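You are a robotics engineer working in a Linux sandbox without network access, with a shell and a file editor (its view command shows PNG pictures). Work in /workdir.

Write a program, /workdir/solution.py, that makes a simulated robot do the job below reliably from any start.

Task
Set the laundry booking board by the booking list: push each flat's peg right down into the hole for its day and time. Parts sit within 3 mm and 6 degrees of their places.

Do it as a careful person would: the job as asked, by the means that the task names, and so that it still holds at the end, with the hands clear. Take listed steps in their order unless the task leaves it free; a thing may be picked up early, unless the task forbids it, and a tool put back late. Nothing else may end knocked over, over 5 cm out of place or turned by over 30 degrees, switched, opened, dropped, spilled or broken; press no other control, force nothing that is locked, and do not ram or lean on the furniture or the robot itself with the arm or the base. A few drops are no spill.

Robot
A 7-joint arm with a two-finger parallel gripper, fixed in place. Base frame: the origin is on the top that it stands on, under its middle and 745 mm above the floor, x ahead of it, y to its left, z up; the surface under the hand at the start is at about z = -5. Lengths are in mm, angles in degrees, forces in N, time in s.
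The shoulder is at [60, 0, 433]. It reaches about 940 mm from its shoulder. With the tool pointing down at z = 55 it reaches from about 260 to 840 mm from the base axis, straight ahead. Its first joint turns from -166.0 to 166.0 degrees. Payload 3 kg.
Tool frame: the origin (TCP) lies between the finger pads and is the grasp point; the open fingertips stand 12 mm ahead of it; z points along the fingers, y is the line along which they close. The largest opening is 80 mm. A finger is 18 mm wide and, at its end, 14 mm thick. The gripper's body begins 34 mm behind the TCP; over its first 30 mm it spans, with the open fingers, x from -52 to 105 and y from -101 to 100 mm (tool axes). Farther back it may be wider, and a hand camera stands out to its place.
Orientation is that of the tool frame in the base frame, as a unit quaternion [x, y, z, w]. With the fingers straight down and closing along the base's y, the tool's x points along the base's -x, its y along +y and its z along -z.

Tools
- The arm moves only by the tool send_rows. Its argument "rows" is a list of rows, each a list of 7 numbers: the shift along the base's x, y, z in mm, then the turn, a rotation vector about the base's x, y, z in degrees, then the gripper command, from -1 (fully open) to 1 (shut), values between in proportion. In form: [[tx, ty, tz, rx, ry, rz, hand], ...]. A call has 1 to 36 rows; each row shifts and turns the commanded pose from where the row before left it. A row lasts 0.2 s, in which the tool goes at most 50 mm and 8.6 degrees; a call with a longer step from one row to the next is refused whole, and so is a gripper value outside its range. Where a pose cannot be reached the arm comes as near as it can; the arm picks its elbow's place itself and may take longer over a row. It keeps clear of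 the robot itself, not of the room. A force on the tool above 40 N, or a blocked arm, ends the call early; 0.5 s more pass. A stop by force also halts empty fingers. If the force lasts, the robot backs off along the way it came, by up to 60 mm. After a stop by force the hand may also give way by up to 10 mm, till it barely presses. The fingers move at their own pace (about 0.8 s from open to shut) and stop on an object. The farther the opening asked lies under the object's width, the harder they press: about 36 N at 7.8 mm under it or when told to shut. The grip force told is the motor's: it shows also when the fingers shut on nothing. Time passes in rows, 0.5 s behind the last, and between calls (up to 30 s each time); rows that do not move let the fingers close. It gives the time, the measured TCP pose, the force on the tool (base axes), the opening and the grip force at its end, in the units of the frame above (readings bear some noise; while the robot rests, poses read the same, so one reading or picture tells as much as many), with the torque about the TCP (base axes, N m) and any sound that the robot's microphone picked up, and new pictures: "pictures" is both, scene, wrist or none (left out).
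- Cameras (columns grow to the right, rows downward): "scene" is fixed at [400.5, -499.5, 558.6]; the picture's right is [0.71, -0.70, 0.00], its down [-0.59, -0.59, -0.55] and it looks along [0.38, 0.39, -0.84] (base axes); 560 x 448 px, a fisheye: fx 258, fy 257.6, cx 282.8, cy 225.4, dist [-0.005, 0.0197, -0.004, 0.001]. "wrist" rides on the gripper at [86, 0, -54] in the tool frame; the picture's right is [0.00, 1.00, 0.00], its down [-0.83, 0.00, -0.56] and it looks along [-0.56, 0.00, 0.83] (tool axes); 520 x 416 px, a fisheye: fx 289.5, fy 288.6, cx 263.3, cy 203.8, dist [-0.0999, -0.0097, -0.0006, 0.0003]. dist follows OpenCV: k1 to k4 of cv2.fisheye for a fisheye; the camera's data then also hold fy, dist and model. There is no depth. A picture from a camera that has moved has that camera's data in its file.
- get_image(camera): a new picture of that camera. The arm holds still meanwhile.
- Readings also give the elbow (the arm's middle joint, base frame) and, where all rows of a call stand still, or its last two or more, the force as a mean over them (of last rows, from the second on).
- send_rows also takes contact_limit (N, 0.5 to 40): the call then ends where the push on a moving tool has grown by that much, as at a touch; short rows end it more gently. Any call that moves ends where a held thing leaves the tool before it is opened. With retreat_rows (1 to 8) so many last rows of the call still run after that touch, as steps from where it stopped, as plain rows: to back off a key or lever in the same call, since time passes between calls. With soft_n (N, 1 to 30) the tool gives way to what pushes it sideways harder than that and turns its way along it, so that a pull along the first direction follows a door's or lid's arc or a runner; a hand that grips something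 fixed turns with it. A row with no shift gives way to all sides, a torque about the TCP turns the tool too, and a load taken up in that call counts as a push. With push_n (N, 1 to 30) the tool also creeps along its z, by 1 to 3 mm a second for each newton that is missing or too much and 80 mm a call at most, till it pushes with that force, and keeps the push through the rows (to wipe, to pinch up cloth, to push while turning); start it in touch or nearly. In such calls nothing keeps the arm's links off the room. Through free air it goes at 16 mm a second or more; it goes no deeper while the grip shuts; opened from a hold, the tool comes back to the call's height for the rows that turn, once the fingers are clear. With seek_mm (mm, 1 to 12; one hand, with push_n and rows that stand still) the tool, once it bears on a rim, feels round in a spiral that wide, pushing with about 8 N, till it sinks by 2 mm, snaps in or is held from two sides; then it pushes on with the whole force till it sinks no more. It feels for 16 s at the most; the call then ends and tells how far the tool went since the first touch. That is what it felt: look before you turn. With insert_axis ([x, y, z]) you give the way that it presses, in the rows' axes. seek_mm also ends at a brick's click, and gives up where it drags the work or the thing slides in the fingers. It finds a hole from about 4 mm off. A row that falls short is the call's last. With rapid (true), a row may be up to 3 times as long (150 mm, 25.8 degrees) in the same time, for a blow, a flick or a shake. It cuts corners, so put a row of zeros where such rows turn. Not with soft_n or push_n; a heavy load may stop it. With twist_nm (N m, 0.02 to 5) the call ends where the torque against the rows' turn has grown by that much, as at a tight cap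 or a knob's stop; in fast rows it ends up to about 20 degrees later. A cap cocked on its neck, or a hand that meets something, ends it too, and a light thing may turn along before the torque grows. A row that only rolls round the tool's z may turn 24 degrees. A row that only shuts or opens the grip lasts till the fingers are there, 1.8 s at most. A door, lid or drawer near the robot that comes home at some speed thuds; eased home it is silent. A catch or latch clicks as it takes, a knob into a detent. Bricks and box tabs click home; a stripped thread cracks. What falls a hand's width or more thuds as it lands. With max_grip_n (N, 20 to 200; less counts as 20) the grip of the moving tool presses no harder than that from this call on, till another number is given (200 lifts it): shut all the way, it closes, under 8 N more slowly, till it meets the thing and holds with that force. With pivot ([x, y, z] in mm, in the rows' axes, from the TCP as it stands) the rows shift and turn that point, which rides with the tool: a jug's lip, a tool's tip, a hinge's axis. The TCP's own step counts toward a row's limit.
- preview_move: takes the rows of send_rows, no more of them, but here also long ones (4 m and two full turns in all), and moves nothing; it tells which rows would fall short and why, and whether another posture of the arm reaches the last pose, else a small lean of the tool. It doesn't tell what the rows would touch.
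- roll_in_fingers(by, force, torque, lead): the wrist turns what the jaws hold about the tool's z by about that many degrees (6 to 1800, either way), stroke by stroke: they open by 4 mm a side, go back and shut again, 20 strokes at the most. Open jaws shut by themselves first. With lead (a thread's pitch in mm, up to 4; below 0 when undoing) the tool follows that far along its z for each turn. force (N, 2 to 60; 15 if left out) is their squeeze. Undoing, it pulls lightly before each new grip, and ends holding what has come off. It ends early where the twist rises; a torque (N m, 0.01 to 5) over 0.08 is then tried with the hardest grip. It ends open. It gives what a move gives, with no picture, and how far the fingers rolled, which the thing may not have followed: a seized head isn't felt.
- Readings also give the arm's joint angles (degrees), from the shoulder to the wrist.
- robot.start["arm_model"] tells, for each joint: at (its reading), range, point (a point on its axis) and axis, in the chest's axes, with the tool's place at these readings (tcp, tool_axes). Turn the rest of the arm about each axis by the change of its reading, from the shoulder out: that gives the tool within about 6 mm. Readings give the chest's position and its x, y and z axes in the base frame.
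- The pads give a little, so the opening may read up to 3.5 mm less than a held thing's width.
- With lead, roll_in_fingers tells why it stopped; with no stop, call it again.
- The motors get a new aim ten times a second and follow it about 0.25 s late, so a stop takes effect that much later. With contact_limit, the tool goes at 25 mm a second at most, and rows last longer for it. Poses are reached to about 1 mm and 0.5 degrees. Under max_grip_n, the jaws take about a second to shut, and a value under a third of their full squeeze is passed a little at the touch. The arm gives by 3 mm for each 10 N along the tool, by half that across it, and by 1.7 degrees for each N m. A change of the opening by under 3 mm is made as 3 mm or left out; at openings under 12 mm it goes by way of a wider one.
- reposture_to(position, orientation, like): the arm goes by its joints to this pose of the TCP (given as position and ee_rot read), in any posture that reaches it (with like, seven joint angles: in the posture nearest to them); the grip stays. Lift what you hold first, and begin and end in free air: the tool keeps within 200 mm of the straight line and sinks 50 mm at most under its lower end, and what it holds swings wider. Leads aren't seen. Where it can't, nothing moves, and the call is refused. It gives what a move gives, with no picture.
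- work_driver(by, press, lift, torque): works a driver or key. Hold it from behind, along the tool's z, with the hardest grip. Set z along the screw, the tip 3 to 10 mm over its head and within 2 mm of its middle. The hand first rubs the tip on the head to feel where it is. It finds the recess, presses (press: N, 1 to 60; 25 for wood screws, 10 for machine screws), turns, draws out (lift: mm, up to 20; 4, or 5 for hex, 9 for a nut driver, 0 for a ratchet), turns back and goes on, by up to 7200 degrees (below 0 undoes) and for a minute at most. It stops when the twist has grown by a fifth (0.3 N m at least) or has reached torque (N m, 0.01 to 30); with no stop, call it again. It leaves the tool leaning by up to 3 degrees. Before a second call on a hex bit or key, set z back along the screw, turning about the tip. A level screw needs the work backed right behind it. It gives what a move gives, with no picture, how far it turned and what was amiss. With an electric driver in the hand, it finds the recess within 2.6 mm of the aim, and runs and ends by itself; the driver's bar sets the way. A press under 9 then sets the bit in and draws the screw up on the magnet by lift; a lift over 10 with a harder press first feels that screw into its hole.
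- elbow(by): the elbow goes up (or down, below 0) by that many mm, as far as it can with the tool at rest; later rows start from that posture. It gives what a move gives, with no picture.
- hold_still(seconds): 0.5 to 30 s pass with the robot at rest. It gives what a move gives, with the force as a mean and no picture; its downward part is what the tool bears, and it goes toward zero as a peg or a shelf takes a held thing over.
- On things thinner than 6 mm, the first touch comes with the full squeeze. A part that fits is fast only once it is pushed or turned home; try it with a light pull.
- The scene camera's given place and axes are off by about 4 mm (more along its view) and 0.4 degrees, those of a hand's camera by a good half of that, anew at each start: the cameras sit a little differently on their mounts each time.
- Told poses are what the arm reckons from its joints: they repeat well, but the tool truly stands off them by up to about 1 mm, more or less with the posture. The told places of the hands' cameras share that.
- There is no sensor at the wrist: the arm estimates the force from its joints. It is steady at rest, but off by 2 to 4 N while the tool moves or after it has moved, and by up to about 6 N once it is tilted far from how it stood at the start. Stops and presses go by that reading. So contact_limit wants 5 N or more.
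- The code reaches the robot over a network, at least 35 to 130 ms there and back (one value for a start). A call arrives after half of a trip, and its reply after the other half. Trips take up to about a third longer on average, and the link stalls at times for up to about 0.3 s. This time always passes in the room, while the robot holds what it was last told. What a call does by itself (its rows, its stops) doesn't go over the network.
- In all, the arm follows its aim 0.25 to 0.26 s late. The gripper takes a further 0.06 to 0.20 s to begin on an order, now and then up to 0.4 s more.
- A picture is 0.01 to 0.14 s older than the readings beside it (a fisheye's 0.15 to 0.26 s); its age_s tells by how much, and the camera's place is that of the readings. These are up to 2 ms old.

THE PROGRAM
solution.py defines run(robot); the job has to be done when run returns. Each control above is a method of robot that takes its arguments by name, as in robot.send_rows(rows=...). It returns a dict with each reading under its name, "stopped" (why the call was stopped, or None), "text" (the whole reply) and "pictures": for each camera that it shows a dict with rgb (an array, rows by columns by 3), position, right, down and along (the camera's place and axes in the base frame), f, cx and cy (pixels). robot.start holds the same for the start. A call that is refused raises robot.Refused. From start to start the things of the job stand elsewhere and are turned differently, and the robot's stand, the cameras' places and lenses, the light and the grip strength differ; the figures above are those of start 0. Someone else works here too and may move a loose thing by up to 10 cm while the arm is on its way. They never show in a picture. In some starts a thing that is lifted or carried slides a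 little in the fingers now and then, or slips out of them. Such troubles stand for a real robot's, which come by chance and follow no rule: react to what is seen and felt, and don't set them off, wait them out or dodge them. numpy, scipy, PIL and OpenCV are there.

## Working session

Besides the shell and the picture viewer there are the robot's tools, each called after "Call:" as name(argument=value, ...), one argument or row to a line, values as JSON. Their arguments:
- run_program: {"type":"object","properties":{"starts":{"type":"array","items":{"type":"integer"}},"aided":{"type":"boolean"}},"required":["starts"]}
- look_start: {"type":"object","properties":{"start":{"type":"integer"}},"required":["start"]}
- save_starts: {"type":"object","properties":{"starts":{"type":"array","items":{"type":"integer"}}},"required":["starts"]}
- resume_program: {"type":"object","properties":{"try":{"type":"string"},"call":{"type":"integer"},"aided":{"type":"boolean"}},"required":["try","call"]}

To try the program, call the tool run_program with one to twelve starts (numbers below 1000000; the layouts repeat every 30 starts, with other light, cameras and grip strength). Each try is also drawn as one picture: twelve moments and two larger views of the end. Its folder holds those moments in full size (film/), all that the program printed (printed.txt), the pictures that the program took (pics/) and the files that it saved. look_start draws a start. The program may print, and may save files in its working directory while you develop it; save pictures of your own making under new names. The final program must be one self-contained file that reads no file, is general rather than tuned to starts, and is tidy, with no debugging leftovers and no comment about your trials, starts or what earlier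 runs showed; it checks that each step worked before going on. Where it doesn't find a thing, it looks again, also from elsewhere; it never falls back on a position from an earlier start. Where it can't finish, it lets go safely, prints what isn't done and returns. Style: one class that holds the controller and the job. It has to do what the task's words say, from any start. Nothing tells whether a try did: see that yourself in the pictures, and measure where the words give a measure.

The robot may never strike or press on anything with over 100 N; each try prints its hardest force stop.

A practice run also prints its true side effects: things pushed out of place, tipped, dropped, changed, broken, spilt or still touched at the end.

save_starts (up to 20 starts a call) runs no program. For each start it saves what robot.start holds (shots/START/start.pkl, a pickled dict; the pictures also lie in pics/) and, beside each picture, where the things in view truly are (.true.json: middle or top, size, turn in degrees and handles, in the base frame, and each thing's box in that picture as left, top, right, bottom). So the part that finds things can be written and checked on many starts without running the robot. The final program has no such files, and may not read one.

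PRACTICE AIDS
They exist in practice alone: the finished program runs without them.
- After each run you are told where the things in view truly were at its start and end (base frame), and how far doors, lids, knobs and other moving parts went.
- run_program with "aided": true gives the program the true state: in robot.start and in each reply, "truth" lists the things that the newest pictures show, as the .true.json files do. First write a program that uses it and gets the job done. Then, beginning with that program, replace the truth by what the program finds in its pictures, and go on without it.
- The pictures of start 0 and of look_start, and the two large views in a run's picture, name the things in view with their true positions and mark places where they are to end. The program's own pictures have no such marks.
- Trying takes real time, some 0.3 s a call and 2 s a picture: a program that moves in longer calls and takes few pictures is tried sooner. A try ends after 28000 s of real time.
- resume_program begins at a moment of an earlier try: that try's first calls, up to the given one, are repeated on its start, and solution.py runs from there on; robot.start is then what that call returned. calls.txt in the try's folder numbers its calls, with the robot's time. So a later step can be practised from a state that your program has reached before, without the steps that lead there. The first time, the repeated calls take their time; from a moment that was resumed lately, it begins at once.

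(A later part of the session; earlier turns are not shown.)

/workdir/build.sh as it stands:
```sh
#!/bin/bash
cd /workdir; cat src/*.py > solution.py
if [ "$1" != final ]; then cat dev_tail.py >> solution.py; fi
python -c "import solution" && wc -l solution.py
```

```bash
cd /workdir && cat src/28_grasps.py src/30_class.py src/40_motion.py
```

```text
# ---------------------------------------------------------------------------------------------- grasps

def is_square(load):
    """Whether a held peg lies flat against the pads."""
    return abs(load.axis[1]) < 0.05


def hang_of(load):
    """The tool's tilt at which a held peg is upright."""
    return np.degrees(np.arctan2(load.axis[0], -load.axis[2])) if abs(load.axis[1]) < 0.98 else -90.0


def rest_pose(load, yaw, lean):
    """The tool's pose that sets a held peg on the origin, leaning that far from the upright."""
    axes = tool_axes(yaw, hang_of(load) + lean)
    lowest = (peg_points(load, 36) @ axes[2]).min()
    return make_pose(-lowest * UP - axes @ load.place * [1, 1, 0], axes)


def ways_down(load, opening):
    """How a held peg can be set on flat ground, best first; each further grasp that it will need costs 100."""
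    leans = [(side * (90 + off), 200 + abs(off)) for side in (1, -1) for off in (0, 5, 10, -5, -10)]
    ways, hand = [], hand_points(opening)
    for lean, cost in leans + ([(0, 100), (180, 300)] if is_square(load) else []):
        pose = rest_pose(load, 0, lean)
        gap = (hand @ pose[2, :3]).min() + pose[2, 3]
        if gap > 1.5:
            ways.append(SimpleNamespace(lean=lean, cost=cost + 30 / gap))
    return sorted(ways, key=lambda way: way.cost)


def fits_hole(load):
    return is_square(load) and abs(hang_of(load)) < 22 and -4 < load.place[2] < 14


def grip_pose(peg, yaw, tilt, along, off):
    """The tool's pose that far along a peg's axis from the middle of its head, and drawn back off the axis."""
    axes = tool_axes(yaw, tilt)
    back = axes[:, 2] @ peg.axis * peg.axis - axes[:, 2]
    return make_pose(peg.place + along * peg.axis + off * unit(back) * (np.linalg.norm(back) > 0.05), axes)


def square_grasps(peg):
    """The grasps with the pads flat on a peg's head or stem; their cost tells how much is left to do after them."""
    head, stem, all_round = 2 * HEAD_RADIUS, 2 * STEM_RADIUS, range(0, 360, 15)
    if peg.axis[2] > 0.97:
        kinds = [(head, all_round, (0, 12, -12, 20, 28, 36, 50), (5,), (0,)), (head, all_round, (0, 12), (10,), (0,))]
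    elif peg.axis[2] < -0.97:
        kinds = [(stem, all_round, (0, 15, 30, 45), (-27, -32), (0,)), (stem, all_round, (56, 62), (-28,), (4, 6)),
                 (head, all_round, (-34, 52), (-9,), (3,))]
    else:
        sides = bearing(peg.axis) + np.array([0, 180])
        kinds = [(head, sides, (0, 12, -12, 25, -25, -32, -36, 38, 47, 51, 55), (0, 4, -4), (0, 4, 6, 8)),
                 (stem, sides, (0, 12, -12, 25), (-23,), (4, 7))]
    grasps = []
    for width, yaws, *choices in kinds:
        for tilt, along, off in itertools.product(*choices):
            for k, yaw in enumerate(yaws):
                grip = grip_pose(peg, yaw, tilt, along, off)
                load = carried(np.linalg.inv(grip), peg)
                if k == 0 or len(yaws) == 2:
                    costs = [0.6 * abs(hang_of(load))] if fits_hole(load) else [way.cost for way in ways_down(load, width + 12)]
                if costs:
                    off_middle = along - (2 if width == head else -23)
                    grasps.append(SimpleNamespace(grip=grip, load=load, width=width, cost=costs[0] + 0.15 * (off ** 2 + off_middle ** 2)))
    return grasps


def skew_grasps(peg):
    """Grasps of a lying peg by its ends or its rims, which serve to lift it out of a tight place."""
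    heights = np.linspace(-HEAD_HALF - STEM_LENGTH, HEAD_HALF, 43)
    radii = np.where(heights >= -HEAD_HALF, HEAD_RADIUS, STEM_RADIUS)[:, None]
    side, grasps = np.cross(UP, peg.axis), []
    middle = peg.place + heights[:, None] * peg.axis
    contour = np.vstack([middle + radii * side, middle - radii * side]
                        + [middle[k] + np.linspace(-1, 1, 15)[:, None] * radii[k] * side for k in (0, -1)])
    for turn, tilt, along in itertools.product(np.arange(0, 360, 7.5), (0, 14, -14, 25), (0, -4, -8, -11, -15)):
        grip = grip_pose(peg, bearing(peg.axis) + turn, tilt, along, 0)
        grip[2, 3] += 6
        x, y, _ = to_local(grip, contour).T
        x, y = x[np.abs(x) < 8], y[np.abs(x) < 8]
        width, one, other = np.ptp(y), x[y > y.max() - 1.5], x[y < y.min() + 1.5]
        slant = max(one.min() - other.max(), other.min() - one.max(), 0) / width
        if turn % 180 and slant < 0.35:
            grip = shifted(grip, grip[:3, 1] * (y.max() + y.min()) / 2)
            cost = 235 + 60 * slant + 0.2 * abs(tilt) + 1.5 * max(abs(one.mean()), abs(other.mean())) + 0.6 * abs(along + 5)
            grasps.append(SimpleNamespace(grip=grip, load=carried(np.linalg.inv(grip), peg), width=width, cost=cost))
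    return grasps


class Stuck(Exception):
    """The job cannot go on."""


class BookingJob:
    """The robot's controller, what it knows of the table, and the job."""

    def __init__(self, robot):
        self.robot, self.state = robot, robot.start
        self.random = np.random.default_rng(0)
        self.fingers = -1.0
        self.load = None            # the peg in the fingers, in the tool's frame
        self.mount = np.eye(4)      # how the hand camera sits beside its told place
        self.grey = None
        self.table_z = -2.5
        self.unknown = LIST_SIZE[2] + 10  # the height up to which things may stand that are not known yet
        self.board = self.list = self.map = self.off_table = None
        self.blocks, self.pegs, self.holes, self.views = [], {}, {}, []
        self.surveys = 0
        self.failures = dict.fromkeys(FLATS, 0)

    # ------------------------------------------------------------------------------------------ what is in the way

    @property
    def boxes(self):
        return ([] if self.board is None else [(self.board, BOARD_SIZE)]) + [(block, BLOCK_SIZE) for block in self.blocks]

    @property
    def solids(self):
        return [box_faces(pose, size) for pose, size in self.boxes] + ([] if self.list is None else [list_faces(self.list)])

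    def distances(self, points, ignore=()):
        """How far each point is from the table and from everything known on it."""
        gap = np.minimum(points[:, 2] - self.table_z - self.unknown, stand_distance(points))
        if self.list is not None:
            gap = np.minimum(gap, list_distance(points, self.list))
        low = np.flatnonzero(points[:, 2] < self.table_z + 150)
        for pose, size in self.boxes:
            gap[low] = np.minimum(gap[low], box_distance(points[low], pose, size))
        for flat, peg in self.pegs.items():
            if flat not in ignore:
                near = low[np.abs(points[low, :2] - peg.place[:2]).max(1) < 110]
                gap[near] = np.minimum(gap[near], peg_distance(points[near], peg))
        return gap

    def beyond_table(self, points):
        """How far points lie outside (above 0) or inside the part of the table that has been seen."""
        if self.map is None:
            return np.zeros(len(points))
        x, y, _ = to_local(self.map, points).T
        step = MAP_X[1] - MAP_X[0]
        return self.off_table[np.clip((y - MAP_Y[0]) / step + 0.5, 0, len(MAP_Y) - 1).astype(int),
                              np.clip((x - MAP_X[0]) / step + 0.5, 0, len(MAP_X) - 1).astype(int)]

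    def unseen_distance(self, points):
        """The distance to the space beyond the work table, where there may be things that were not looked at."""
        return np.maximum(points[:, 2] - self.table_z - 300, 130 - self.beyond_table(points))

    def ground(self, points):
        """The height over the table of what a peg would rest on at each point; below 0 where none can be."""
        points = points * [1, 1, 0] + self.table_z * UP
        height = sum(size[2] * (box_distance(points, pose, size) < 0) for pose, size in self.boxes)
        barred = (list_distance(points, self.list) < 0) | (stand_distance(points + 88 * UP) < 0) | (self.beyond_table(points) > 30)
        return np.where(barred, -1, height)

    def hand_gap(self, poses, opening, load=None, part=slice(None)):
        """The hand's least distance from anything at each pose and opening, a peg in its fingers included."""
        poses, shut = np.reshape(poses, (-1, 4, 4)), hand_points(0)[part]
        shape = shut + np.reshape(opening, (-1, 1, 1)) * (hand_points(1)[part] - shut)
        if load is not None:
            shape = np.vstack([shape[0], peg_points(load)])
        points = (shape @ poses[:, :3, :3].transpose(0, 2, 1) + poses[:, None, :3, 3]).reshape(-1, 3)
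        return np.minimum(self.distances(points), self.unseen_distance(points)).reshape(len(poses), -1).min(1)

    def arm_gap(self, joints):
        links = link_poses(joints)
        frames = links[:, ARM_BALLS[:, 0].astype(int)]
        centres = (frames[..., :3, :3] @ ARM_BALLS[:, 1:4, None])[..., 0] + frames[..., :3, 3]
        gap = self.distances(centres.reshape(-1, 3)).reshape(len(links), -1)
        wrist = centres[:, -WRIST_BALLS:]
        unseen = self.unseen_distance(wrist.reshape(-1, 3)).reshape(len(links), -1)
        upper_arm = unit(links[:, 2, :3, 3] - SHOULDER)[:, None]
        along = np.clip(((wrist - SHOULDER) * upper_arm).sum(-1, keepdims=True), 0, 316)
        own = np.linalg.norm(wrist - SHOULDER - along * upper_arm, axis=-1) - 62
        gap[:, -WRIST_BALLS:] = np.minimum.reduce([gap[:, -WRIST_BALLS:], unseen, own])
        return (gap - ARM_BALLS[:, 4]).min(1)

    # ------------------------------------------------------------------------------------------ planning moves

    def best_posture(self, pose, descent=0.0):
        """The easiest posture at a pose from which the tool can go straight down that far: (cost, joints)."""
        options = postures_for(pose)
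        if not len(options):
            return None
        room = np.minimum(options - JOINT_RANGE[:, 0], JOINT_RANGE[:, 1] - options).min(1)
        gap = self.arm_gap(options)
        elbow = link_poses(options)[:, 3, 2, 3]
        travel = np.abs(options - self.joints)
        cost = (0.06 * travel.max(1) + 0.02 * travel.sum(1) + 0.10 * np.abs(options[:, 2]) + 0.03 * np.abs(options[:, 4])
                + 0.08 * (elbow.max() - elbow) + 0.6 * np.maximum(15 - room, 0) + 0.3 * np.maximum(35 - gap, 0))
        order = [i for i in np.argsort(cost) if gap[i] > ARM_MARGIN]
        for i in order[:24:3]:
            if self.can_descend(options[i], pose, descent):
                return cost[i], options[i]
        return None

    def can_descend(self, joints, pose, descent):
        steps = int(np.ceil(descent / 20))
        for k in range(steps):
            after = nearest_posture(shifted(pose, -UP * descent * (k + 1) / steps), joints)
            if after is None or np.abs(after - joints).max() > 14:
                return False
            joints = after
        room = np.minimum(joints - JOINT_RANGE[:, 0], JOINT_RANGE[:, 1] - joints).min()
        return room > 2 and self.arm_gap(joints)[0] > ARM_MARGIN

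    def ranked(self, options, most=40):
        """Of options with a cost, a pose and a descent, those that the arm reaches, with their joints, best first."""
        found = []
        for option in sorted(options, key=lambda o: o.cost):
            if len(found) >= most or (len(found) > 2 and option.cost > min(o.cost for o in found)):
                break
            posture = self.best_posture(option.pose, option.descent)
            if posture is not None:
                found.append(SimpleNamespace(**{**vars(option), "cost": option.cost + posture[0], "joints": posture[1]}))
        return sorted(found, key=lambda o: o.cost)

    def posture_gap(self, joints):
        poses = link_poses(joints)[:, -1]
        return np.minimum(self.hand_gap(poses, self.opening, self.load), self.arm_gap(joints))

    def way_is_free(self, start, end, margins):
        """Whether the joints can go straight between two postures; the margin may be smaller at the ends."""
        coarse = link_poses(np.linspace(start, end, 9))[:, -1, :3, 3]
        length = np.linalg.norm(np.diff(coarse, axis=0), axis=1).sum() + 2 * np.abs(end - start)[4:].max()
        count = int(length / 12) + 3
        run = np.linspace(0, length, count)
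        needed = np.minimum.reduce([np.full(count, WAY_MARGIN), margins[0] - 1 + 0.1 * run, margins[1] - 1 + 0.1 * run[::-1]])
        joints = np.linspace(start, end, count)
        return all((self.posture_gap(joints[k::4]) >= needed[k::4]).all() for k in range(min(4, count)))

    def raised(self, joints, by):
        """A posture with the tool that much higher, drawn in toward the shoulder as far as it has to be."""
        pose = tool_pose(joints)
        inward = unit((SHOULDER - pose[:3, 3]) * [1, 1, 0])
        for pull in (0, 30, -40, 70, 130):
            after = nearest_posture(shifted(pose, by * UP + pull * inward), joints)
            if after is not None and np.abs(after - joints).max() < 25 + 0.25 * by:
                return after
        return None

    def route(self, goal):
        """Postures that lead to the goal clear of everything and as low as may be, or None."""
        start = self.joints
        lifts = (0, 35, 90, 180, 300)
        ups = [[joints if by == 0 else self.raised(joints, by) for by in lifts] for joints in (start, goal)]
        gaps, checked = {}, {}

        def gap(joints):
            if joints.tobytes() not in gaps:
                gaps[joints.tobytes()] = self.posture_gap(joints)[0]
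            return gaps[joints.tobytes()]

        def free(a, b):
            key = a.tobytes() + b.tobytes()
            if key not in checked:
                ends = [min(gap(j), WAY_MARGIN) if j is start or j is goal else WAY_MARGIN for j in (a, b)]
                checked[key] = a is b or self.way_is_free(a, b, ends)
            return checked[key]

        def detours(a, b, count):
            """Postures about half way: first on the tool's straight line, then drawn at random."""
            middle = (a + b) / 2
            line = (tool_pose(a)[:3, 3] + tool_pose(b)[:3, 3]) / 2
            outward = unit((line - SHOULDER) * [1, 1, 0])
            for by in (0 * UP, 40 * UP, 100 * outward, 120 * UP):
                yield nearest_posture(make_pose(line + by, tool_pose(middle)[:3, :3]), middle)
            for _ in range(count):
                yield np.clip(middle + self.random.normal(0, 22, 7) - [0, 20, 0, 0, 0, 0, 0],
                              JOINT_RANGE[:, 0] + 5, JOINT_RANGE[:, 1] - 5)

        pairs = sorted(itertools.product(range(len(lifts)), repeat=2), key=lambda p: (max(p), sum(p)))
        for count in (0, 12):
            for i, k in pairs:
                a, b = ups[0][i], ups[1][k]
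                if a is None or b is None or not free(start, a) or not free(b, goal):
                    continue
                ends = ([a] if i else []), ([b] if k else []) + [goal]
                if free(a, b):
                    return ends[0] + ends[1]
                for via in detours(a, b, count) if i == k or count else ():
                    if via is not None and gap(via) > WAY_MARGIN and free(a, via) and free(via, b):
                        return ends[0] + [via] + ends[1]
        return None

    # ------------------------------------------------------------------------------------------ moving

    @property
    def pose(self):
        return make_pose(self.state["position"], Rotation.from_quat(self.state["ee_rot"]).as_matrix())

    @property
    def joints(self):
        return np.array(self.state["joint angles"], float)

    @property
    def opening(self):
        return float(self.state["width"])

    def swing_to(self, goal):
        """Goes by the joints, in legs short enough to stay near the tool's straight line."""
        start = self.joints
        path = link_poses(np.linspace(start, goal, 15))[:, -1, :3, 3]
        stray = np.linalg.norm(path - np.linspace(path[0], path[-1], 15), axis=1).max()
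        if stray > 130 or path[:, 2].min() < min(path[0, 2], path[-1, 2]) - 30:
            return self.swing_to((start + goal) / 2) and self.swing_to(goal)
        pose = tool_pose(goal)
        try:
            self.state = self.robot.reposture_to(position=pose[:3, 3].tolist(), like=goal.tolist(),
                                                 orientation=Rotation.from_matrix(pose[:3, :3]).as_quat().tolist())
        except self.robot.Refused:
            return False
        return not self.state["stopped"] and np.linalg.norm(self.pose[:3, 3] - pose[:3, 3]) < 6

    def go_to_best(self, options):
        """Goes to the first of the ranked options to which there is a way, and returns it."""
        for option in options[:5]:
            load = self.load
            way = self.route(option.joints)
            if way is not None and all(self.swing_to(joints) for joints in way):
                return option
            if load is not None and not self.holds_something():
                break
        return None

    def glide(self, legs, **options):
        """Takes the tool along straight legs, each a pose and a speed. Returns whether it got there unhindered."""
        rows, start = [], self.pose
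        for pose, speed in legs:
            shift = pose[:3, 3] - start[:3, 3]
            turn = Rotation.from_matrix(pose[:3, :3] @ start[:3, :3].T).as_rotvec(degrees=True)
            count = int(max(np.ceil(np.linalg.norm(shift) / (0.2 * speed)), np.ceil(np.linalg.norm(turn) / 5), 1))
            rows += [[float(v) for v in (*shift / count, *turn / count, self.fingers)]] * count
            start = pose
        for first in range(0, len(rows), 36):
            self.state = self.robot.send_rows(rows=rows[first:first + 36], **options)
            if self.state["stopped"]:
                return False
        return np.linalg.norm(self.pose[:3, 3] - start[:3, 3]) < 3

    def rise(self, by=HOVER):
        return self.glide([(shifted(self.pose, min(by, 12) * UP), 30), (shifted(self.pose, by * UP), 110)])

    def set_opening(self, opening):
        self.fingers = float(np.clip(1 - opening / 40.0, -1, 1))
        self.state = self.robot.send_rows(rows=[[0, 0, 0, 0, 0, 0, self.fingers]])

    def holds_something(self):
        return self.state["grip_force"] > 5 and self.opening > 9

    def look_at(self, target, distance, tilt=CAMERA_DOWN_TILT, yaw=None, weight=0.25):
        """Pictures a point from about that far, as near to the tilt and the yaw asked as the arm gets."""
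        options = []
        for turn, swing, extra in itertools.product(range(0, 360, 20), (0, -15, 15, -30, 30, 45), (0, 70, 160)):
            axes = tool_axes(turn + (yaw or 0), tilt + swing)
            pose = make_pose(target - axes @ (CAMERA_AT + (distance + extra) * CAMERA_RAY), axes)
            cost = 0.5 * abs(swing) + 0.2 * extra + (0 if yaw is None else weight * abs(wrapped(turn)))
            options.append(SimpleNamespace(pose=pose, cost=cost, descent=0.0))
        gaps = self.hand_gap([o.pose for o in options], self.opening, self.load)
        if self.go_to_best(self.ranked([o for o, gap in zip(options, gaps) if gap > 2 * WAY_MARGIN])) is None:
            return None
        return self.picture()
```

```bash
cd /workdir && cat src/50_see.py dev_tail.py
```

```text
    # ------------------------------------------------------------------------------------------ seeing

    def picture(self):
        picture = self.robot.get_image(camera="wrist")["pictures"]["wrist"]
        view = make_view(picture, self.pose, self.opening, self.mount)
        return view if self.grey is None else add_materials(view, self.grey)

    def look_over(self, spots, distance):
        """Pictures of points of the table, given in the board's frame."""
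        views = (self.look_at(to_world(self.board, [x, y, 0]), distance) for x, y in spots)
        return [view for view in views if view is not None]

    def find_board(self):
        """Finds the board roughly, looking about until a picture from above bears it out."""
        pictures = self.robot.start["pictures"]
        first = [make_view(pictures["scene"]), self.first_view] if self.board is None else []
        guesses = sorted((spot_board(view, self.table_z) for view in first), key=lambda guess: -guess[0])
        targets = [pose[:3, 3] for _, pose in guesses] or [self.board[:3, 3]]
        targets += [480 * heading(angle) for angle in (0, 50, 100, -50, -100)]
        for target in targets:
            for _ in range(3):
                view = self.look_at(target * [1, 1, 0] + (self.table_z + BOARD_SIZE[2]) * UP, 430)
                value, pose = (0, None) if view is None else spot_board(view, self.table_z)
                if value < 0.3:
                    break
                above, target = np.linalg.norm((pose[:3, 3] - target)[:2]) < 120, pose[:3, 3]
                board, _, count = fit_board([view], pose, self.mount, 12)
                if above and count + len(self.seated()) >= 18 and count >= 8:
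                    self.board = board
                    return view
        raise Stuck("the board was not found")

    def find_list(self):
        """Finds the list, and returns the picture that shows it."""
        face_on = bearing(self.board[:3, 0]) - 90
        for x, distance, tilt in ((0, 390, -15), (0, 470, 0), (120, 400, -15), (-120, 400, -15)):
            view = self.look_at(to_world(self.board, [x, 225, 130]), distance, tilt, face_on, weight=1)
            pose = None if view is None else spot_list(view, self.board)
            if pose is not None:
                self.list = pose
                return view
        raise Stuck("the list was not found")

    def calibrate(self, views):
        """Measures the board, the table's height and the camera's seat on the holes. Returns the close pictures."""
        yaw, close = bearing(self.board[:3, 0]), []
        for distance in (220, 260):
            for tilt, turn in ((0, -90), (45, 90), (0, 90), (45, -90)):
                close.append(self.look_at(to_world(self.board, [20, -15, BOARD_SIZE[2]]), distance, tilt, yaw + turn))
            close = [view for view in close if view is not None]
            for reach in (12, 6, 3):
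                self.board, self.mount, count = fit_board(views + close, self.board, self.mount, reach, whole=True)
                for view in views + close:
                    view.pose = view.told @ self.mount
            self.list[2, 3] = self.table_z = self.board[2, 3]
            if count > 70:
                return close
        raise Stuck("the board's holes could not be measured")

    def read_list(self, view, board_views):
        """Reads each flat's day and time, as the board's headings that its words look like."""
        total, yaw = np.zeros((len(FLATS), len(DAYS) + len(TIMES))), bearing(self.board[:3, 0])
        for x, distance in ((-90, 300), (90, 300), (0, 350), (0, 260), (None, None)):
            shapes, pose = headings(board_views, self.board), None if view is None else fit_list(view, self.list)
            if shapes is not None and pose is not None:
                self.list = pose
                total += list_matches(view, pose, shapes)
                days, times = total[:, :len(DAYS)], total[:, len(DAYS):]
                holes = days.argmax(1) * len(TIMES) + times.argmax(1)
                lead = min(np.diff(np.sort(part, 1)[:, -2:]).min() for part in (days, times))
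                if lead > 0.1 and min(days.max(1).min(), times.max(1).min()) > 0.6 and len(set(holes)) == len(FLATS):
                    self.holes = dict(zip(FLATS, holes))
                    return
            if x is not None:
                again = self.look_at(to_world(self.board, [x - 40, 20, BOARD_SIZE[2]]), distance - 60)
                board_views = board_views + ([] if again is None else [again])
                view = self.look_at(to_world(list_face(self.list), [x, 135, 0]), distance, -15, yaw - 90, weight=1)
        raise Stuck("the list could not be read")

    def map_table(self, views):
        """Maps the table near the job's things, as the distance to its edge."""
        points, step = plane_points(self.board, MAP_X, MAP_Y).reshape(-1, 3), MAP_X[1] - MAP_X[0]
        maps, _ = overhead(views, self.board, MAP_X, MAP_Y, self.solids, [TABLE, FLATS.index("white")])
        near = np.min([box_distance(points, pose, size) for pose, size in self.boxes + [(self.list, LIST_SIZE)]], 0)
        near = near.reshape(maps[0].shape)
        table = np.uint8(((maps.sum(0) > 0.5) & (near < 330)) | (near < 40))
        table = cv2.morphologyEx(table, cv2.MORPH_CLOSE, cv2.getStructuringElement(cv2.MORPH_ELLIPSE, (17, 17)))
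        parts = cv2.connectedComponents(table)[1]
        table = np.uint8(parts == parts.flat[near.argmin()])
        self.map = self.board
        self.off_table = step * (cv2.distanceTransform(1 - table, cv2.DIST_L2, 5) - cv2.distanceTransform(table, cv2.DIST_L2, 5))

    def resting_peg(self, views, spot, offset, number):
        """The best of the ways in which a peg may rest at a spot, a lying one's head that far off it."""
        solids, ground = self.solids, max(self.ground(spot[None])[0], 0)
        foot = spot * [1, 1, 0] + (self.table_z + ground) * UP

        def best(pegs, freedom, reaches):
            pegs = [fit_peg(views, peg, number, solids, freedom, reaches) for peg in pegs]
            for peg in pegs:
                sunk = -self.distances(peg_points(peg)[:24], FLATS).min()
                peg.evidence -= 5 * max(sunk - 2, 0)
            return max(pegs, key=lambda peg: peg.evidence)

        at_hole = np.linalg.norm(to_world(self.board, HOLES) - foot, axis=1).min() < 8
        ways = [(HEAD_HALF + STEM_LENGTH, UP), (HEAD_HALF, -UP)] + ([(HEAD_HALF, UP)] if at_hole or ground == BLOCK_SIZE[2] else [])
        standing = best([make_peg(foot + height * UP, axis) for height, axis in ways], STANDING, (6, 4, 2, 2))
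        lying = best([make_peg(foot + HEAD_RADIUS * UP + offset * heading(yaw), heading(yaw)) for yaw in range(0, 360, 30)], LYING, (5, 3))
        found = max(standing, best([lying], LYING, (3, 2, 2)), key=lambda peg: peg.evidence)
        if len(views) < 2 or found.evidence > 50:
            return found
        leaning = best([make_peg(foot + 25 * UP + (0.8 * offset - 5) * heading(yaw), UP + 1.2 * heading(yaw))
                        for yaw in range(0, 360, 45)], LOOSE, (6, 3))
        loose = best([leaning, found], LOOSE, (3, 2, 2, 2))
        tilted = min(angle_between(loose.axis, UP), angle_between(loose.axis, -UP), abs(angle_between(loose.axis, UP) - 90)) > 12
        return loose if tilted and loose.evidence > found.evidence + 7 else found

    def find_pegs(self, views):
        """Finds the pegs in the pictures, and tells them apart by their colours."""
        xs, ys, solids = np.arange(MAP_X[0], MAP_X[-1], 2.5)[60:-60], np.arange(MAP_Y[0], MAP_Y[-1], 2.5)[80:-80], self.solids
        grounds = self.ground(plane_points(self.board, xs, ys).reshape(-1, 3)).reshape(len(ys), len(xs))
        pool = [fit_peg(views_of(views, peg.place), peg, FLATS.index(flat), solids, freedom_of(peg), (3, 2, 2))
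                for flat, peg in self.pegs.items()]
        tries = 0
        for _, spot, offset in peg_marks(views, self.board, xs, ys, solids, grounds):
            sure = [peg for peg in pool if peg.evidence > 38]
            if tries >= 30 or sum(not any(overlap(peg, other) for other in sure[:k]) for k, peg in enumerate(sure)) >= len(FLATS):
                break
            if not any(peg_distance(spot + np.outer([10, 20, 30], UP), peg).min() < 4 for peg in sure):
                pool.append(self.resting_peg(views_of(views, spot + 20 * UP), spot, offset, ANY_HEAD))
                tries += 1
        distinct = []
        for peg in sorted(pool, key=lambda peg: -peg.evidence):
            if peg.evidence > 8 and not any(overlap(peg, other) for other in distinct):
                distinct.append(peg)
        worth = np.array([min(peg.evidence, 45) + 12 * np.log(head_shares(views_of(views, peg.place), peg, solids) + 0.01)
                          for peg in distinct]).reshape(-1, len(FLATS))
        self.pegs = {}
        for row, number in zip(*linear_sum_assignment(np.maximum(worth, 0), maximize=True)):
            if worth[row, number] > 10:
                peg, showing = distinct[row], views_of(views, distinct[row].place)
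                self.pegs[FLATS[number]] = max(fit_peg(showing, peg, number, solids, freedom_of(peg), (3, 2, 2)),
                                               self.resting_peg(showing, peg.place, 0, number), key=lambda peg: peg.evidence)

    def survey(self, thorough=False):
        """Looks over the table, from other places each time, and finds everything on it anew."""
        spots = np.array(SURVEY + (FAR_SURVEY if thorough else []), float)
        if self.surveys:
            spots += self.random.uniform(-45, 45, spots.shape)
        self.surveys += 1
        if to_local(self.board, self.pose[:3, 3])[0] > 0:
            spots = spots * [-1, 1]
        views = self.look_over(spots, 320 if thorough else 370)
        over_board = self.look_over([(30, -20)], 370)
        board, _, count = fit_board(over_board + views[2:5], self.board, self.mount, 5)
        if count < 14 or np.abs(to_local(board, to_world(self.board, HOLES)) - HOLES).max() > 3:
            self.find_board()
            self.board = fit_board(self.look_over([(30, -20)], 280) + views, self.board, self.mount, 6)[0]
        self.views = views + over_board
        if all(fit_list(view, self.list) is None for view in self.views):
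            self.find_list()
        self.blocks = spot_blocks(self.views, self.board, self.solids[:1] + self.solids[-1:])
        self.unknown = 0.0
        self.map_table(self.views)
        self.find_pegs(self.views)

    def confirm(self, flat, view):
        """Finds a peg again in a close picture, at or near its known place. Returns whether it is there."""
        number, known, solids = FLATS.index(flat), self.pegs[flat], self.solids
        views = [view] + (views_of(self.views, known.place, 3) if freedom_of(known) == LOOSE else [])
        peg = fit_peg(views, known, number, solids, freedom_of(known), (5, 3, 2, 1.5))
        if peg.quality < 0.62:
            peg = max(peg, self.resting_peg(views, known.place, 0, number), key=lambda peg: peg.evidence - 8 * (peg.axis @ known.axis < 0.9))
        shares = head_shares([view], peg, solids)
        if peg.evidence < 10 or shares[number] < 0.2 * shares.max():
            return False
        self.pegs[flat] = peg
        return True

    def check_load(self, flat, view):
        """Measures how the peg sits in the fingers, and blanks it out of the picture."""
        own = SimpleNamespace(**{**vars(view), "pose": np.linalg.inv(view.tool) @ view.pose})
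        load, number = self.load, FLATS.index(flat)
        best = fit_peg([own], load, number, [], HELD, (3, 2, 1.2, 1))
        if best.quality < 0.7:
            for turn, dx, dz in itertools.product((0, -20, 20), (0, -5, 5), (0, -5, 5)):
                guess = make_peg(load.place + [dx, 0, dz], Rotation.from_euler("y", turn, degrees=True).apply(load.axis))
                peg = fit_peg([own], guess, number, [], HELD, (4, 3, 2, 1.2, 1))
                best = peg if peg.evidence > best.evidence + 4 else best
        if best.quality > 0.45 and is_square(load):
            self.load = make_peg(best.place, best.axis * [1, 0, 1])
        hull = cv2.convexHull(np.int32(pixels(own, peg_points(self.load))))
        view.mask = cv2.erode(cv2.fillConvexPoly(view.mask.copy(), hull, 0), np.ones((5, 5), np.uint8))



# ---- development logging
import pickle, time, traceback
np.set_printoptions(precision=1, suppress=True, linewidth=200)
LOG = []; TRUTH = {}
def _brief(v):
    if isinstance(v, SimpleNamespace):
        if hasattr(v, 'rgb'): return 'view'
        if hasattr(v, 'axis'): return f"peg{v.place}{np.round(v.axis * 100).astype(int)}" + (f" q{v.quality:.2f} e{v.evidence:.0f} l{v.length:.0f}" if hasattr(v, 'quality') else '')
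        return '{' + ' '.join(f"{k}={x:.1f}" for k, x in vars(v).items() if isinstance(x, (int, float, np.floating, np.integer))) + (f" tilt={np.degrees(np.arcsin(v.pose[2, 0])):.0f}" if hasattr(v, 'pose') else '') + '}'
    if isinstance(v, list): return f"[{len(v)}: {_brief(v[0]) if v else ''}]"
    return str(v)
DEPTH = [0]; STACK = []
def _wrap(name, after=None, quiet=False):
    f = getattr(BookingJob, name)
    def g(self, *a, **k):
        STACK.append(name + (':' + a[0] if a and isinstance(a[0], str) else ''))
        t = time.process_time()
        try: r = f(self, *a, **k)
        finally: tag = STACK.pop()
        if not quiet: print(' ' * len(STACK) + f"{self.state.get('time_s', 0):.0f}s p{len(LOG)} {tag} -> {_brief(r)}", after(self, r, *a) if after else '', f"cpu{time.process_time() - t:.0f}")
        return r
    setattr(BookingJob, name, g)
def _pegs(self, r, *a):
    return ''.join(f"\n      {f} {_brief(p)} board{to_local(self.board, p.place)}" for f, p in self.pegs.items()) + f"\n      missing {[f for f in FLATS if f not in self.pegs]} blocks {[to_local(self.board, b[:3, 3]) for b in self.blocks]}"
for n in ('find_board', 'find_list', 'read_list', 'plan_pick', 'pick', 'plan_rest', 'set_down', 'insert', 'move_peg', 'next_flat'): _wrap(n)
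_wrap('let_go', quiet=True)
_wrap('calibrate', lambda s, r, *a: f"z {s.table_z:.1f} mount {s.mount[:3, 3]}")
_wrap('survey', _pegs)
_wrap('confirm', lambda s, r, f, v: _brief(s.pegs.get(f)))
_check = BookingJob.check_load
def _check_load(self, flat, view):
    b = self.load; _check(self, flat, view); h = lambda l: np.degrees(np.arctan2(l.axis[0], -l.axis[2]))
    print(' ' * len(STACK) + f"load {b.place} {h(b):.1f} -> {self.load.place} {h(self.load):.1f} w{self.opening:.1f}")
BookingJob.check_load = _check_load
_picture = BookingJob.picture
def _pic(self):
    v = _picture(self)
    LOG.append(dict(tag='/'.join(STACK[-2:]), pic=LAST['pictures']['wrist'], truth=LAST.get('truth'), pose=self.pose, q=self.joints, width=self.opening, mount=self.mount, grey=self.grey, load=self.load,
                    board=self.board, list=self.list, blocks=list(self.blocks), pegs=dict(self.pegs)))
    return v
BookingJob.picture = _pic
LAST = {}
class _Robot:
    def __init__(self, robot): self._r = robot; self.start = robot.start; self.Refused = robot.Refused
    def __getattr__(self, name):
        def call(**k):
            try: o = getattr(self._r, name)(**k)
            except self.Refused as e: print('  REFUSED', name, e); raise
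            if name == 'get_image': LAST.clear(); LAST.update(o)
            elif o.get('stopped') or 'push_n' in k: print(' ' * len(STACK) + '  !', name, {a: b for a, b in k.items() if a in ('push_n', 'seek_mm', 'contact_limit')}, o.get('stopped'), np.array(o['position']), np.array(o['ft_force']), o['width'])
            return o
        return call
def run(robot):
    job = BookingJob(_Robot(robot))
    try: job.run()
    except Exception: print(traceback.format_exc())
    print('cpu', time.process_time(), 'pictures', len(LOG), 'failures', {f: n for f, n in job.failures.items() if n}, 'surveys', job.surveys)
    pickle.dump(LOG, open('log.pkl', 'wb'))
```

```bash
cd /workdir && cat src/60_job.py show.py lab.py
```

```text
    # ------------------------------------------------------------------------------------------ picking

    def seat(self, flat):
        """Where the middle of a flat's peg's head is when it is right down in its hole."""
        return to_world(self.board, HOLES[self.holes[flat]] + HEAD_HALF * UP)

    def seated(self):
        return [flat for flat, peg in self.pegs.items() if np.linalg.norm(peg.place - self.seat(flat)) < 4 and peg.axis[2] > 0.99]

    def approach_gap(self, grips, openings):
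        """The least room that the open hand has on its way down to each of these grasps."""
        grips, openings = np.array(grips), np.array(openings)
        gaps = self.hand_gap(grips, openings, part=slice(-len(HAND_BODY)))
        for height in (0, 10, 24):
            free = gaps > 0
            if free.any():
                gaps[free] = np.minimum(gaps[free], self.hand_gap([shifted(g, height * UP) for g in grips[free]], openings[free]))
        return gaps

    def plan_pick(self, flat):
        """The grasps of a peg that the room about it and the arm allow, best first."""
        peg, found = self.pegs[flat], []
        grasps = sorted(square_grasps(peg) + (skew_grasps(peg) if abs(peg.axis[2]) < 0.2 else []), key=lambda grasp: grasp.cost)
        for first in range(0, len(grasps), 60):
            group, options, spares = grasps[first:first + 60], [], np.array([14, 9, 6])
            if found and found[0].cost < group[0].cost + 30:
                break
            gaps = np.array([self.approach_gap([g.grip for g in group], [g.width + spare for g in group]) for spare in spares])
            for grasp, gap, spare in zip(group, gaps.max(0), spares[gaps.argmax(0)]):
                if gap > 1.2:
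                    cost = grasp.cost + 60 / gap + 160 / gap ** 3 + 6 * self.failures[flat] * self.random.random()
                    options.append(SimpleNamespace(**{**vars(grasp), "cost": cost}, gap=gap, opening=grasp.width + spare,
                                                   pose=shifted(grasp.grip, HOVER * UP), descent=HOVER))
            found = sorted(found + self.ranked(options), key=lambda option: option.cost)
        return found

    def pick(self, flat):
        """Takes a peg and lifts it. Returns whether it is in the fingers; a peg that is not found is forgotten."""
        if self.pegs[flat].axis[2] < 0.97 or self.failures[flat]:
            view = self.look_at(self.pegs[flat].place, 210)
            if view is not None and not self.confirm(flat, view):
                del self.pegs[flat]
                return False
        planned, options = self.pegs[flat], self.plan_pick(flat)
        grasp = self.go_to_best(options)
        if grasp is None:
            return False
        self.set_opening(grasp.opening)
        view = self.picture()
        in_view = in_sight(view, peg_points(planned), self.solids).mean() > 0.45 or planned.axis[2] > 0.97
        if in_view and not self.confirm(flat, view):
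            del self.pegs[flat]
            return False
        peg = self.pegs[flat]
        turn = Rotation.from_euler("z", 0 if abs(peg.axis[2]) > 0.97 else bearing(peg.axis) - bearing(planned.axis), degrees=True)
        grip = make_pose(peg.place + turn.apply(grasp.grip[:3, 3] - planned.place), turn.as_matrix() @ grasp.grip[:3, :3])
        if angle_between(peg.axis, planned.axis) > 12 or np.linalg.norm(peg.place - planned.place) > 12 \
                or self.approach_gap([grip], [grasp.opening])[0] < min(grasp.gap - 1, 2):
            return False
        self.glide([(shifted(grip, (HOVER - 6) * UP), 50)])
        if not self.glide([(shifted(grip, 8 * UP), 25), (grip, 15)], contact_limit=TOUCH):
            self.rise(max(grip[2, 3] + HOVER - self.pose[2, 3], 1))
            return False
        self.set_opening(0)
        if not self.holds_something() or (is_square(grasp.load) and abs(self.opening - grasp.width) > 4.5):
            self.set_opening(grasp.opening)
            self.rise()
            return False
        self.load = grasp.load
        del self.pegs[flat]
        self.rise()
        return self.still_held(flat)

    def still_held(self, flat):
        """Whether the peg is still in the fingers; if so, how it sits there is measured, and the picture kept."""
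        if self.holds_something():
            self.last_view = self.picture()
            self.check_load(flat, self.last_view)
            return True
        self.load = None
        return False

    # ------------------------------------------------------------------------------------------ setting down

    def free_spots(self, count=10):
        """Spots of bare table within easy reach, the nearest and roomiest first, each with a cost."""
        points = plane_points(self.map, MAP_X[::5], MAP_Y[::5]).reshape(-1, 3) * [1, 1, 0] + self.table_z * UP
        room = np.minimum(self.distances(points + 140 * UP) - 45, -self.beyond_table(points) - 45)
        for pose, size in self.boxes + [(self.list, LIST_SIZE)]:
            room = np.minimum(room, box_distance(points, pose, size))
        for peg in self.pegs.values():
            room = np.minimum(room, np.linalg.norm((points - peg.place)[:, :2], axis=1) - 25)
        room = np.minimum(room, stand_distance(points + 88 * UP))
        reach = np.linalg.norm((points - SHOULDER)[:, :2], axis=1)
        cost = (0.04 * np.linalg.norm((points - self.pose[:3, 3])[:, :2], axis=1) + 0.4 * np.maximum(100 - room, 0)
                + 0.12 * np.maximum(np.abs(reach - 470) - 70, 0) + 0.1 * np.maximum(170 + self.beyond_table(points), 0))
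        spots = []
        for k in np.argsort(cost):
            if room[k] > 50 and all(np.linalg.norm(points[k] - spot) > 70 for spot, _ in spots):
                spots.append((points[k], cost[k]))
            if len(spots) == count:
                break
        return spots

    def plan_rest(self):
        """Where and how the held peg can be set on the table so that it is easy to take again, best first."""
        opening, spots = self.opening + 12, self.free_spots()
        for way in ways_down(self.load, opening):
            options = []
            for (spot, cost), yaw in itertools.product(spots, range(0, 360, 20)):
                grip = shifted(rest_pose(self.load, yaw, way.lean), spot)
                options.append(SimpleNamespace(grip=grip, yaw=yaw, spot=spot, lean=way.lean, cost=cost,
                                               pose=shifted(grip, 40 * UP), descent=40.0))
            raised = [shifted(option.grip, 6 * UP) for option in options]
            options = [option for option, gap in zip(options, self.hand_gap(raised, opening)) if gap > 7.4]
            options = [option for option in self.ranked(options) if self.easy_to_take(carried(option.grip, self.load))]
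            if options:
                return options
        return []

    def easy_to_take(self, peg):
        if abs(peg.axis[2]) > 0.7:
            return True
        for yaw, tilt in ((bearing(-peg.axis), 51), (bearing(peg.axis), -32)):
            grip = make_pose(peg.place + 9 * UP, tool_axes(yaw, tilt))
            if self.hand_gap([grip], 44)[0] > 4 and self.best_posture(shifted(grip, HOVER * UP), HOVER) is not None:
                return True
        return False

    def set_down(self, flat):
        """Sets the held peg on bare table, as near to upright as the grasp allows, and finds it there."""
        for _ in range(3):
            rest = self.go_to_best(self.plan_rest())
            if not self.still_held(flat):
                return
            if rest is not None and any(way.lean == rest.lean for way in ways_down(self.load, self.opening + 12)):
                break
        else:
            raise Stuck(f"no place was found to set the {flat} peg down")
        grip = shifted(rest_pose(self.load, rest.yaw, rest.lean), rest.spot)
        self.glide([(shifted(grip, 30 * UP), 50)])
        self.glide([(shifted(grip, 4 * UP), 25), (shifted(grip, -0.6 * UP), 6)], contact_limit=TOUCH)
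        self.let_go(flat, 12)

    def let_go(self, flat, by):
        """Opens the fingers, takes the hand off the peg, and looks whether the peg has stayed."""
        held, peg = self.holds_something(), carried(self.pose, self.load)
        self.set_opening(max(self.opening, 2 * STEM_RADIUS) + by)
        self.load = None
        self.rise()
        ground = self.table_z + max(self.ground(peg.place[None])[0], 0)
        if held:
            upright = abs(peg.axis[2]) > 0.7
            heights = (HEAD_RADIUS,) if not upright else (HEAD_HALF,) if peg.axis[2] < 0 else (HEAD_HALF, HEAD_HALF + STEM_LENGTH)
            height = min(heights, key=lambda height: abs(ground + height - peg.place[2]))
            self.pegs[flat] = make_peg([*peg.place[:2], ground + height], peg.axis * ([0, 0, 1] if upright else [1, 1, 0]))
            if not self.confirm(flat, self.picture()):
                del self.pegs[flat]

    # ------------------------------------------------------------------------------------------ pushing in

    def plan_insertion(self, flat):
        hole, options = self.seat(flat) - HEAD_HALF * UP, []
        for yaw in range(0, 360, 10):
            grip = shifted(rest_pose(self.load, yaw, 0), hole - STEM_LENGTH * UP)
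            camera = to_local(self.board, to_world(grip, [55, 0, 0]))
            in_view = (np.linalg.norm((HOLES - camera)[:, :2], axis=1) < 80).sum()
            gap = self.hand_gap([shifted(grip, 5 * UP)], self.opening + 9)[0], self.hand_gap([grip], self.opening + 9)[0]
            if gap[1] > 0.5 and gap[0] > 2.5:
                options.append(SimpleNamespace(yaw=yaw, cost=40 / gap[0] + 12 / (1 + in_view),
                                               pose=shifted(grip, (HOVER + 2) * UP), descent=HOVER + 2))
        return self.ranked(options)

    def depth(self):
        """How far the held peg's stem reaches under the board's top."""
        return self.board[2, 3] + BOARD_SIZE[2] + HEAD_HALF + STEM_LENGTH - carried(self.pose, self.load).place[2]

    def insert(self, flat):
        """Pushes the held peg right down into its hole. Returns False if it is still in the fingers."""
        for _ in range(3):
            above = self.go_to_best(self.plan_insertion(flat)) if fits_hole(self.load) else None
            if not self.still_held(flat):
                return True
            if above is None:
                return False
            board, _, count = fit_board([self.last_view], self.board, self.mount, 5)
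            hole = to_world(board, HOLES[self.holes[flat]])
            if count < 2 or self.holes[flat] not in spot_holes(self.last_view, board, 3)[0]:
                return False
            if not fits_hole(self.load):
                return False
            entry = shifted(rest_pose(self.load, above.yaw, 0), hole)
            self.glide([(shifted(entry, 24 * UP), 50)])
            self.glide([(shifted(entry, 18 * UP), 25), (shifted(entry, 2 * UP), 25), (shifted(entry, -5 * UP), 8),
                        (shifted(entry, (2 - STEM_LENGTH) * UP), 20)], contact_limit=TOUCH)
            for _ in range(2):
                feel = {"seek_mm": 5} if self.depth() < 4 else {}
                if self.holds_something():
                    self.state = self.robot.send_rows(rows=[[0, 0, 0, 0, 0, 0, self.fingers]] * 8, push_n=PUSH,
                                                      insert_axis=[0, 0, -1], **feel)
                if self.depth() > STEM_LENGTH - 3 or not self.holds_something():
                    self.let_go(flat, 9)
                    return True
            self.rise(self.depth() + 35)
        return False

    # ------------------------------------------------------------------------------------------ the job

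    def next_flat(self):
        """The flat whose peg is to be moved next: one that can be taken and will not be in the way of another."""
        waiting = [flat for flat in self.pegs if flat not in self.seated() and self.failures[flat] < 6]
        fallen = [self.pegs[flat].place for flat in waiting if self.pegs[flat].axis[2] < 0.97]

        def urgency(flat):
            peg = self.pegs[flat]
            hinders = any(0 < np.linalg.norm(place - self.seat(flat)) < 130 for place in fallen if place is not peg.place)
            return self.failures[flat] + 0.5 * hinders + 0.25 * (peg.axis[2] < 0.97) + 1e-4 * np.linalg.norm(peg.place - self.pose[:3, 3])

        return next((flat for flat in sorted(waiting, key=urgency) if self.plan_pick(flat)), None)

    def hole_is_free(self, flat):
        return all(np.linalg.norm((peg.place - self.seat(flat))[:2]) > 36 for peg in self.pegs.values())

    def move_peg(self, flat):
        """Takes a peg one step on: into its hole, or nearer to standing upright. Returns whether that went as meant."""
        if not self.pick(flat):
            return False
        ready = fits_hole(self.load)
        if ready and self.hole_is_free(flat) and self.insert(flat):
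            return flat in self.seated()
        self.set_down(flat)
        return flat in self.pegs and not ready

    def do(self):
        self.first_view = make_view(self.robot.start["pictures"]["wrist"], self.pose, self.opening)
        self.rise(max(370 - self.pose[2, 3], 1))
        overview = self.find_board()
        list_view = self.find_list()
        self.unknown = 70.0
        close = self.calibrate([overview, list_view])
        self.read_list(list_view, close)
        self.grey = table_colour(overview, self.board)
        self.survey()
        searches, checked = 0, False
        for _ in range(70):
            if len(self.pegs) < len(FLATS) and searches < 3:
                self.survey(thorough=searches > 0)
                searches = searches + 1 if len(self.pegs) < len(FLATS) else 0
                continue
            flat = self.next_flat()
            if flat is None:
                if checked:
                    return
                self.survey()
                checked = True
                continue
            checked = False
            for _ in range(5):
                known = len(self.pegs)
                if not self.move_peg(flat):
                    self.failures[flat] += 1
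                    searches = 0 if len(self.pegs) < known else searches
                    break
                if flat in self.seated():
                    break

    def run(self):
        try:
            self.do()
        except (Stuck, self.robot.Refused) as trouble:
            print("Stopped:", trouble)
        left = [flat for flat in FLATS if flat not in self.seated()]
        print("Not in their holes: the pegs " + ", ".join(left) if left else "The board is set by the list.")


def run(robot):
    BookingJob(robot).run()
import sys,pickle,cv2,numpy as np
def sheet(ims,cols,name,scale=1):
    ims=[cv2.resize(i,None,fx=scale,fy=scale,interpolation=cv2.INTER_CUBIC) if scale!=1 else i for i in ims]
    h=max(i.shape[0] for i in ims);w=max(i.shape[1] for i in ims)
    rows=(len(ims)+cols-1)//cols
    S=np.zeros((rows*h,cols*w,3),np.uint8)
    for k,i in enumerate(ims):
        S[k//cols*h:k//cols*h+i.shape[0],k%cols*w:k%cols*w+i.shape[1]]=i if i.ndim==3 else i[...,None]
    cv2.imwrite(name,S[:,:,::-1])
if __name__=='__main__':
    L=pickle.load(open(sys.argv[1],'rb'))
    idx=eval(sys.argv[2]) if len(sys.argv)>2 else range(len(L))
    cols=int(sys.argv[3]) if len(sys.argv)>3 else 3
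    ims=[]
    for i in idx:
        im=L[i]['pic']['rgb'].copy(); cv2.putText(im,f"{i} {L[i].get('tag','')}",(5,20),0,0.6,(255,255,0),2); ims.append(im)
    sheet(ims,cols,'v/s.png',float(sys.argv[4]) if len(sys.argv)>4 else 1)
from lib import *
def white_of(A,B):
    P=[]
    for v in A:
        if v.tag=='survey':
            im,val=flatten(v,B,np.arange(-500,500,6.),np.arange(-330,100,6.)); P.append(im[val])
    P=np.vstack(P); w=np.median(P,0)
    ch=np.log(P+10)-np.log(P+10).mean(1,keepdims=True); m=np.median(ch,0); k=np.abs(ch-m).max(1)<.04
    return np.median(P[k],0)
def truepegs(A,B,T):
    C=np.eye(4); out={}
    for f in FLATS:
        t=T.get(f+' booking peg')
        if t is None: continue
        c=to_world(C,t['centre']); tilt=t['tilt']
        if tilt<15: out[f]=make_peg(c+11*UP,UP); continue
        if tilt>165: out[f]=make_peg(c-11*UP,-UP); continue
        best=None
        for y in np.arange(0,360,2.):
            ax=heading(y)*np.sin(np.radians(tilt))+UP*np.cos(np.radians(tilt)); sc=0
            a=np.cross(heading(y),UP)
            S=np.array([c-ax*h+a*w for h in (3,8,13,18) for w in (-6.5,-3,0,3,6.5)]); H=np.array([c+ax*h+a*w for h in (4,11,18) for w in (-11,-6,0,6,11)])
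            for v in A:
                if v.tag not in('survey',f) or sample(v.mask,pixels(v,c[None]))[0]<.99 or unit(v.pose[:3,3]-c)[2]<.75: continue
                p=sample(v.rgb,pixels(v,S))+10; l=np.log(p)
                sc+=np.exp(-((l[:,0]-l[:,1]-.38)/.15)**2-((l[:,1]-l[:,2]-.95)/.5)**2).mean()
                p=np.log(sample(v.rgb,pixels(v,H))+10); p-=p.mean(1,keepdims=True); sc-=3*p.std(0).mean()
                if f=='yellow': sc+=np.log(sample(v.rgb,pixels(v,H))+10)[:,1].mean()-l[:,1].mean()
            if best is None or sc>best[0]: best=(sc,ax)
        out[f]=make_peg(c+11*best[1],best[1])
    return out
def alldata():
    import os
    if not os.path.exists('v/tp.pkl'):
        pickle.dump({s:(white_of(A,B),truepegs(A,B,T)) for s,A,B,T in caldata()},open('v/tp.pkl','wb'))
    D=pickle.load(open('v/tp.pkl','rb'))
    for s,A,B,T in caldata():
        C=np.eye(4)
        K={n:C@tpose(t) for n,t in T.items() if 'block' in n}
        yield SimpleNamespace(s=s,views=A,board=B,T=T,white=D[s][0],pegs=D[s][1],blocks=K,list=C@tpose(T['booking list']))
def crop(v,pegs,half=40,size=160,cols=((0,255,0),(255,0,255))):
    c=pegs[0].place-8*pegs[0].axis; u=pixels(v,c); r=half*290/np.linalg.norm(v.pose[:3,3]-c); k=size/(2*r)
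    M=np.array([[k,0,size/2-k*u[0]],[0,k,size/2-k*u[1]]]); im=cv2.warpAffine(np.uint8(v.rgb),M,(size,size),flags=cv2.INTER_CUBIC)
    for p,col in zip(pegs,cols):
        for q in pixels(v,peg_points(p,24))@M[:,:2].T+M[:,2]:
            x,y=np.int32(np.round(q))
            if 0<=x<size and 0<=y<size: im[y,x]=col
    return im
if __name__=='__main__':
    ims=[]
    for d in alldata():
        for f,p in d.pegs.items():
            if p.axis[2]<.95:
                V=[v for v in d.views if v.tag==f]
                if V: im=crop(V[0],[p]); cv2.putText(im,str(d.s),(2,12),0,.45,(255,255,255)); ims.append(im)
    print(len(ims)); sheet(ims,10,'v/s.png')
```

```bash
cd /workdir && ./build.sh
```

```text
1693 solution.py
```

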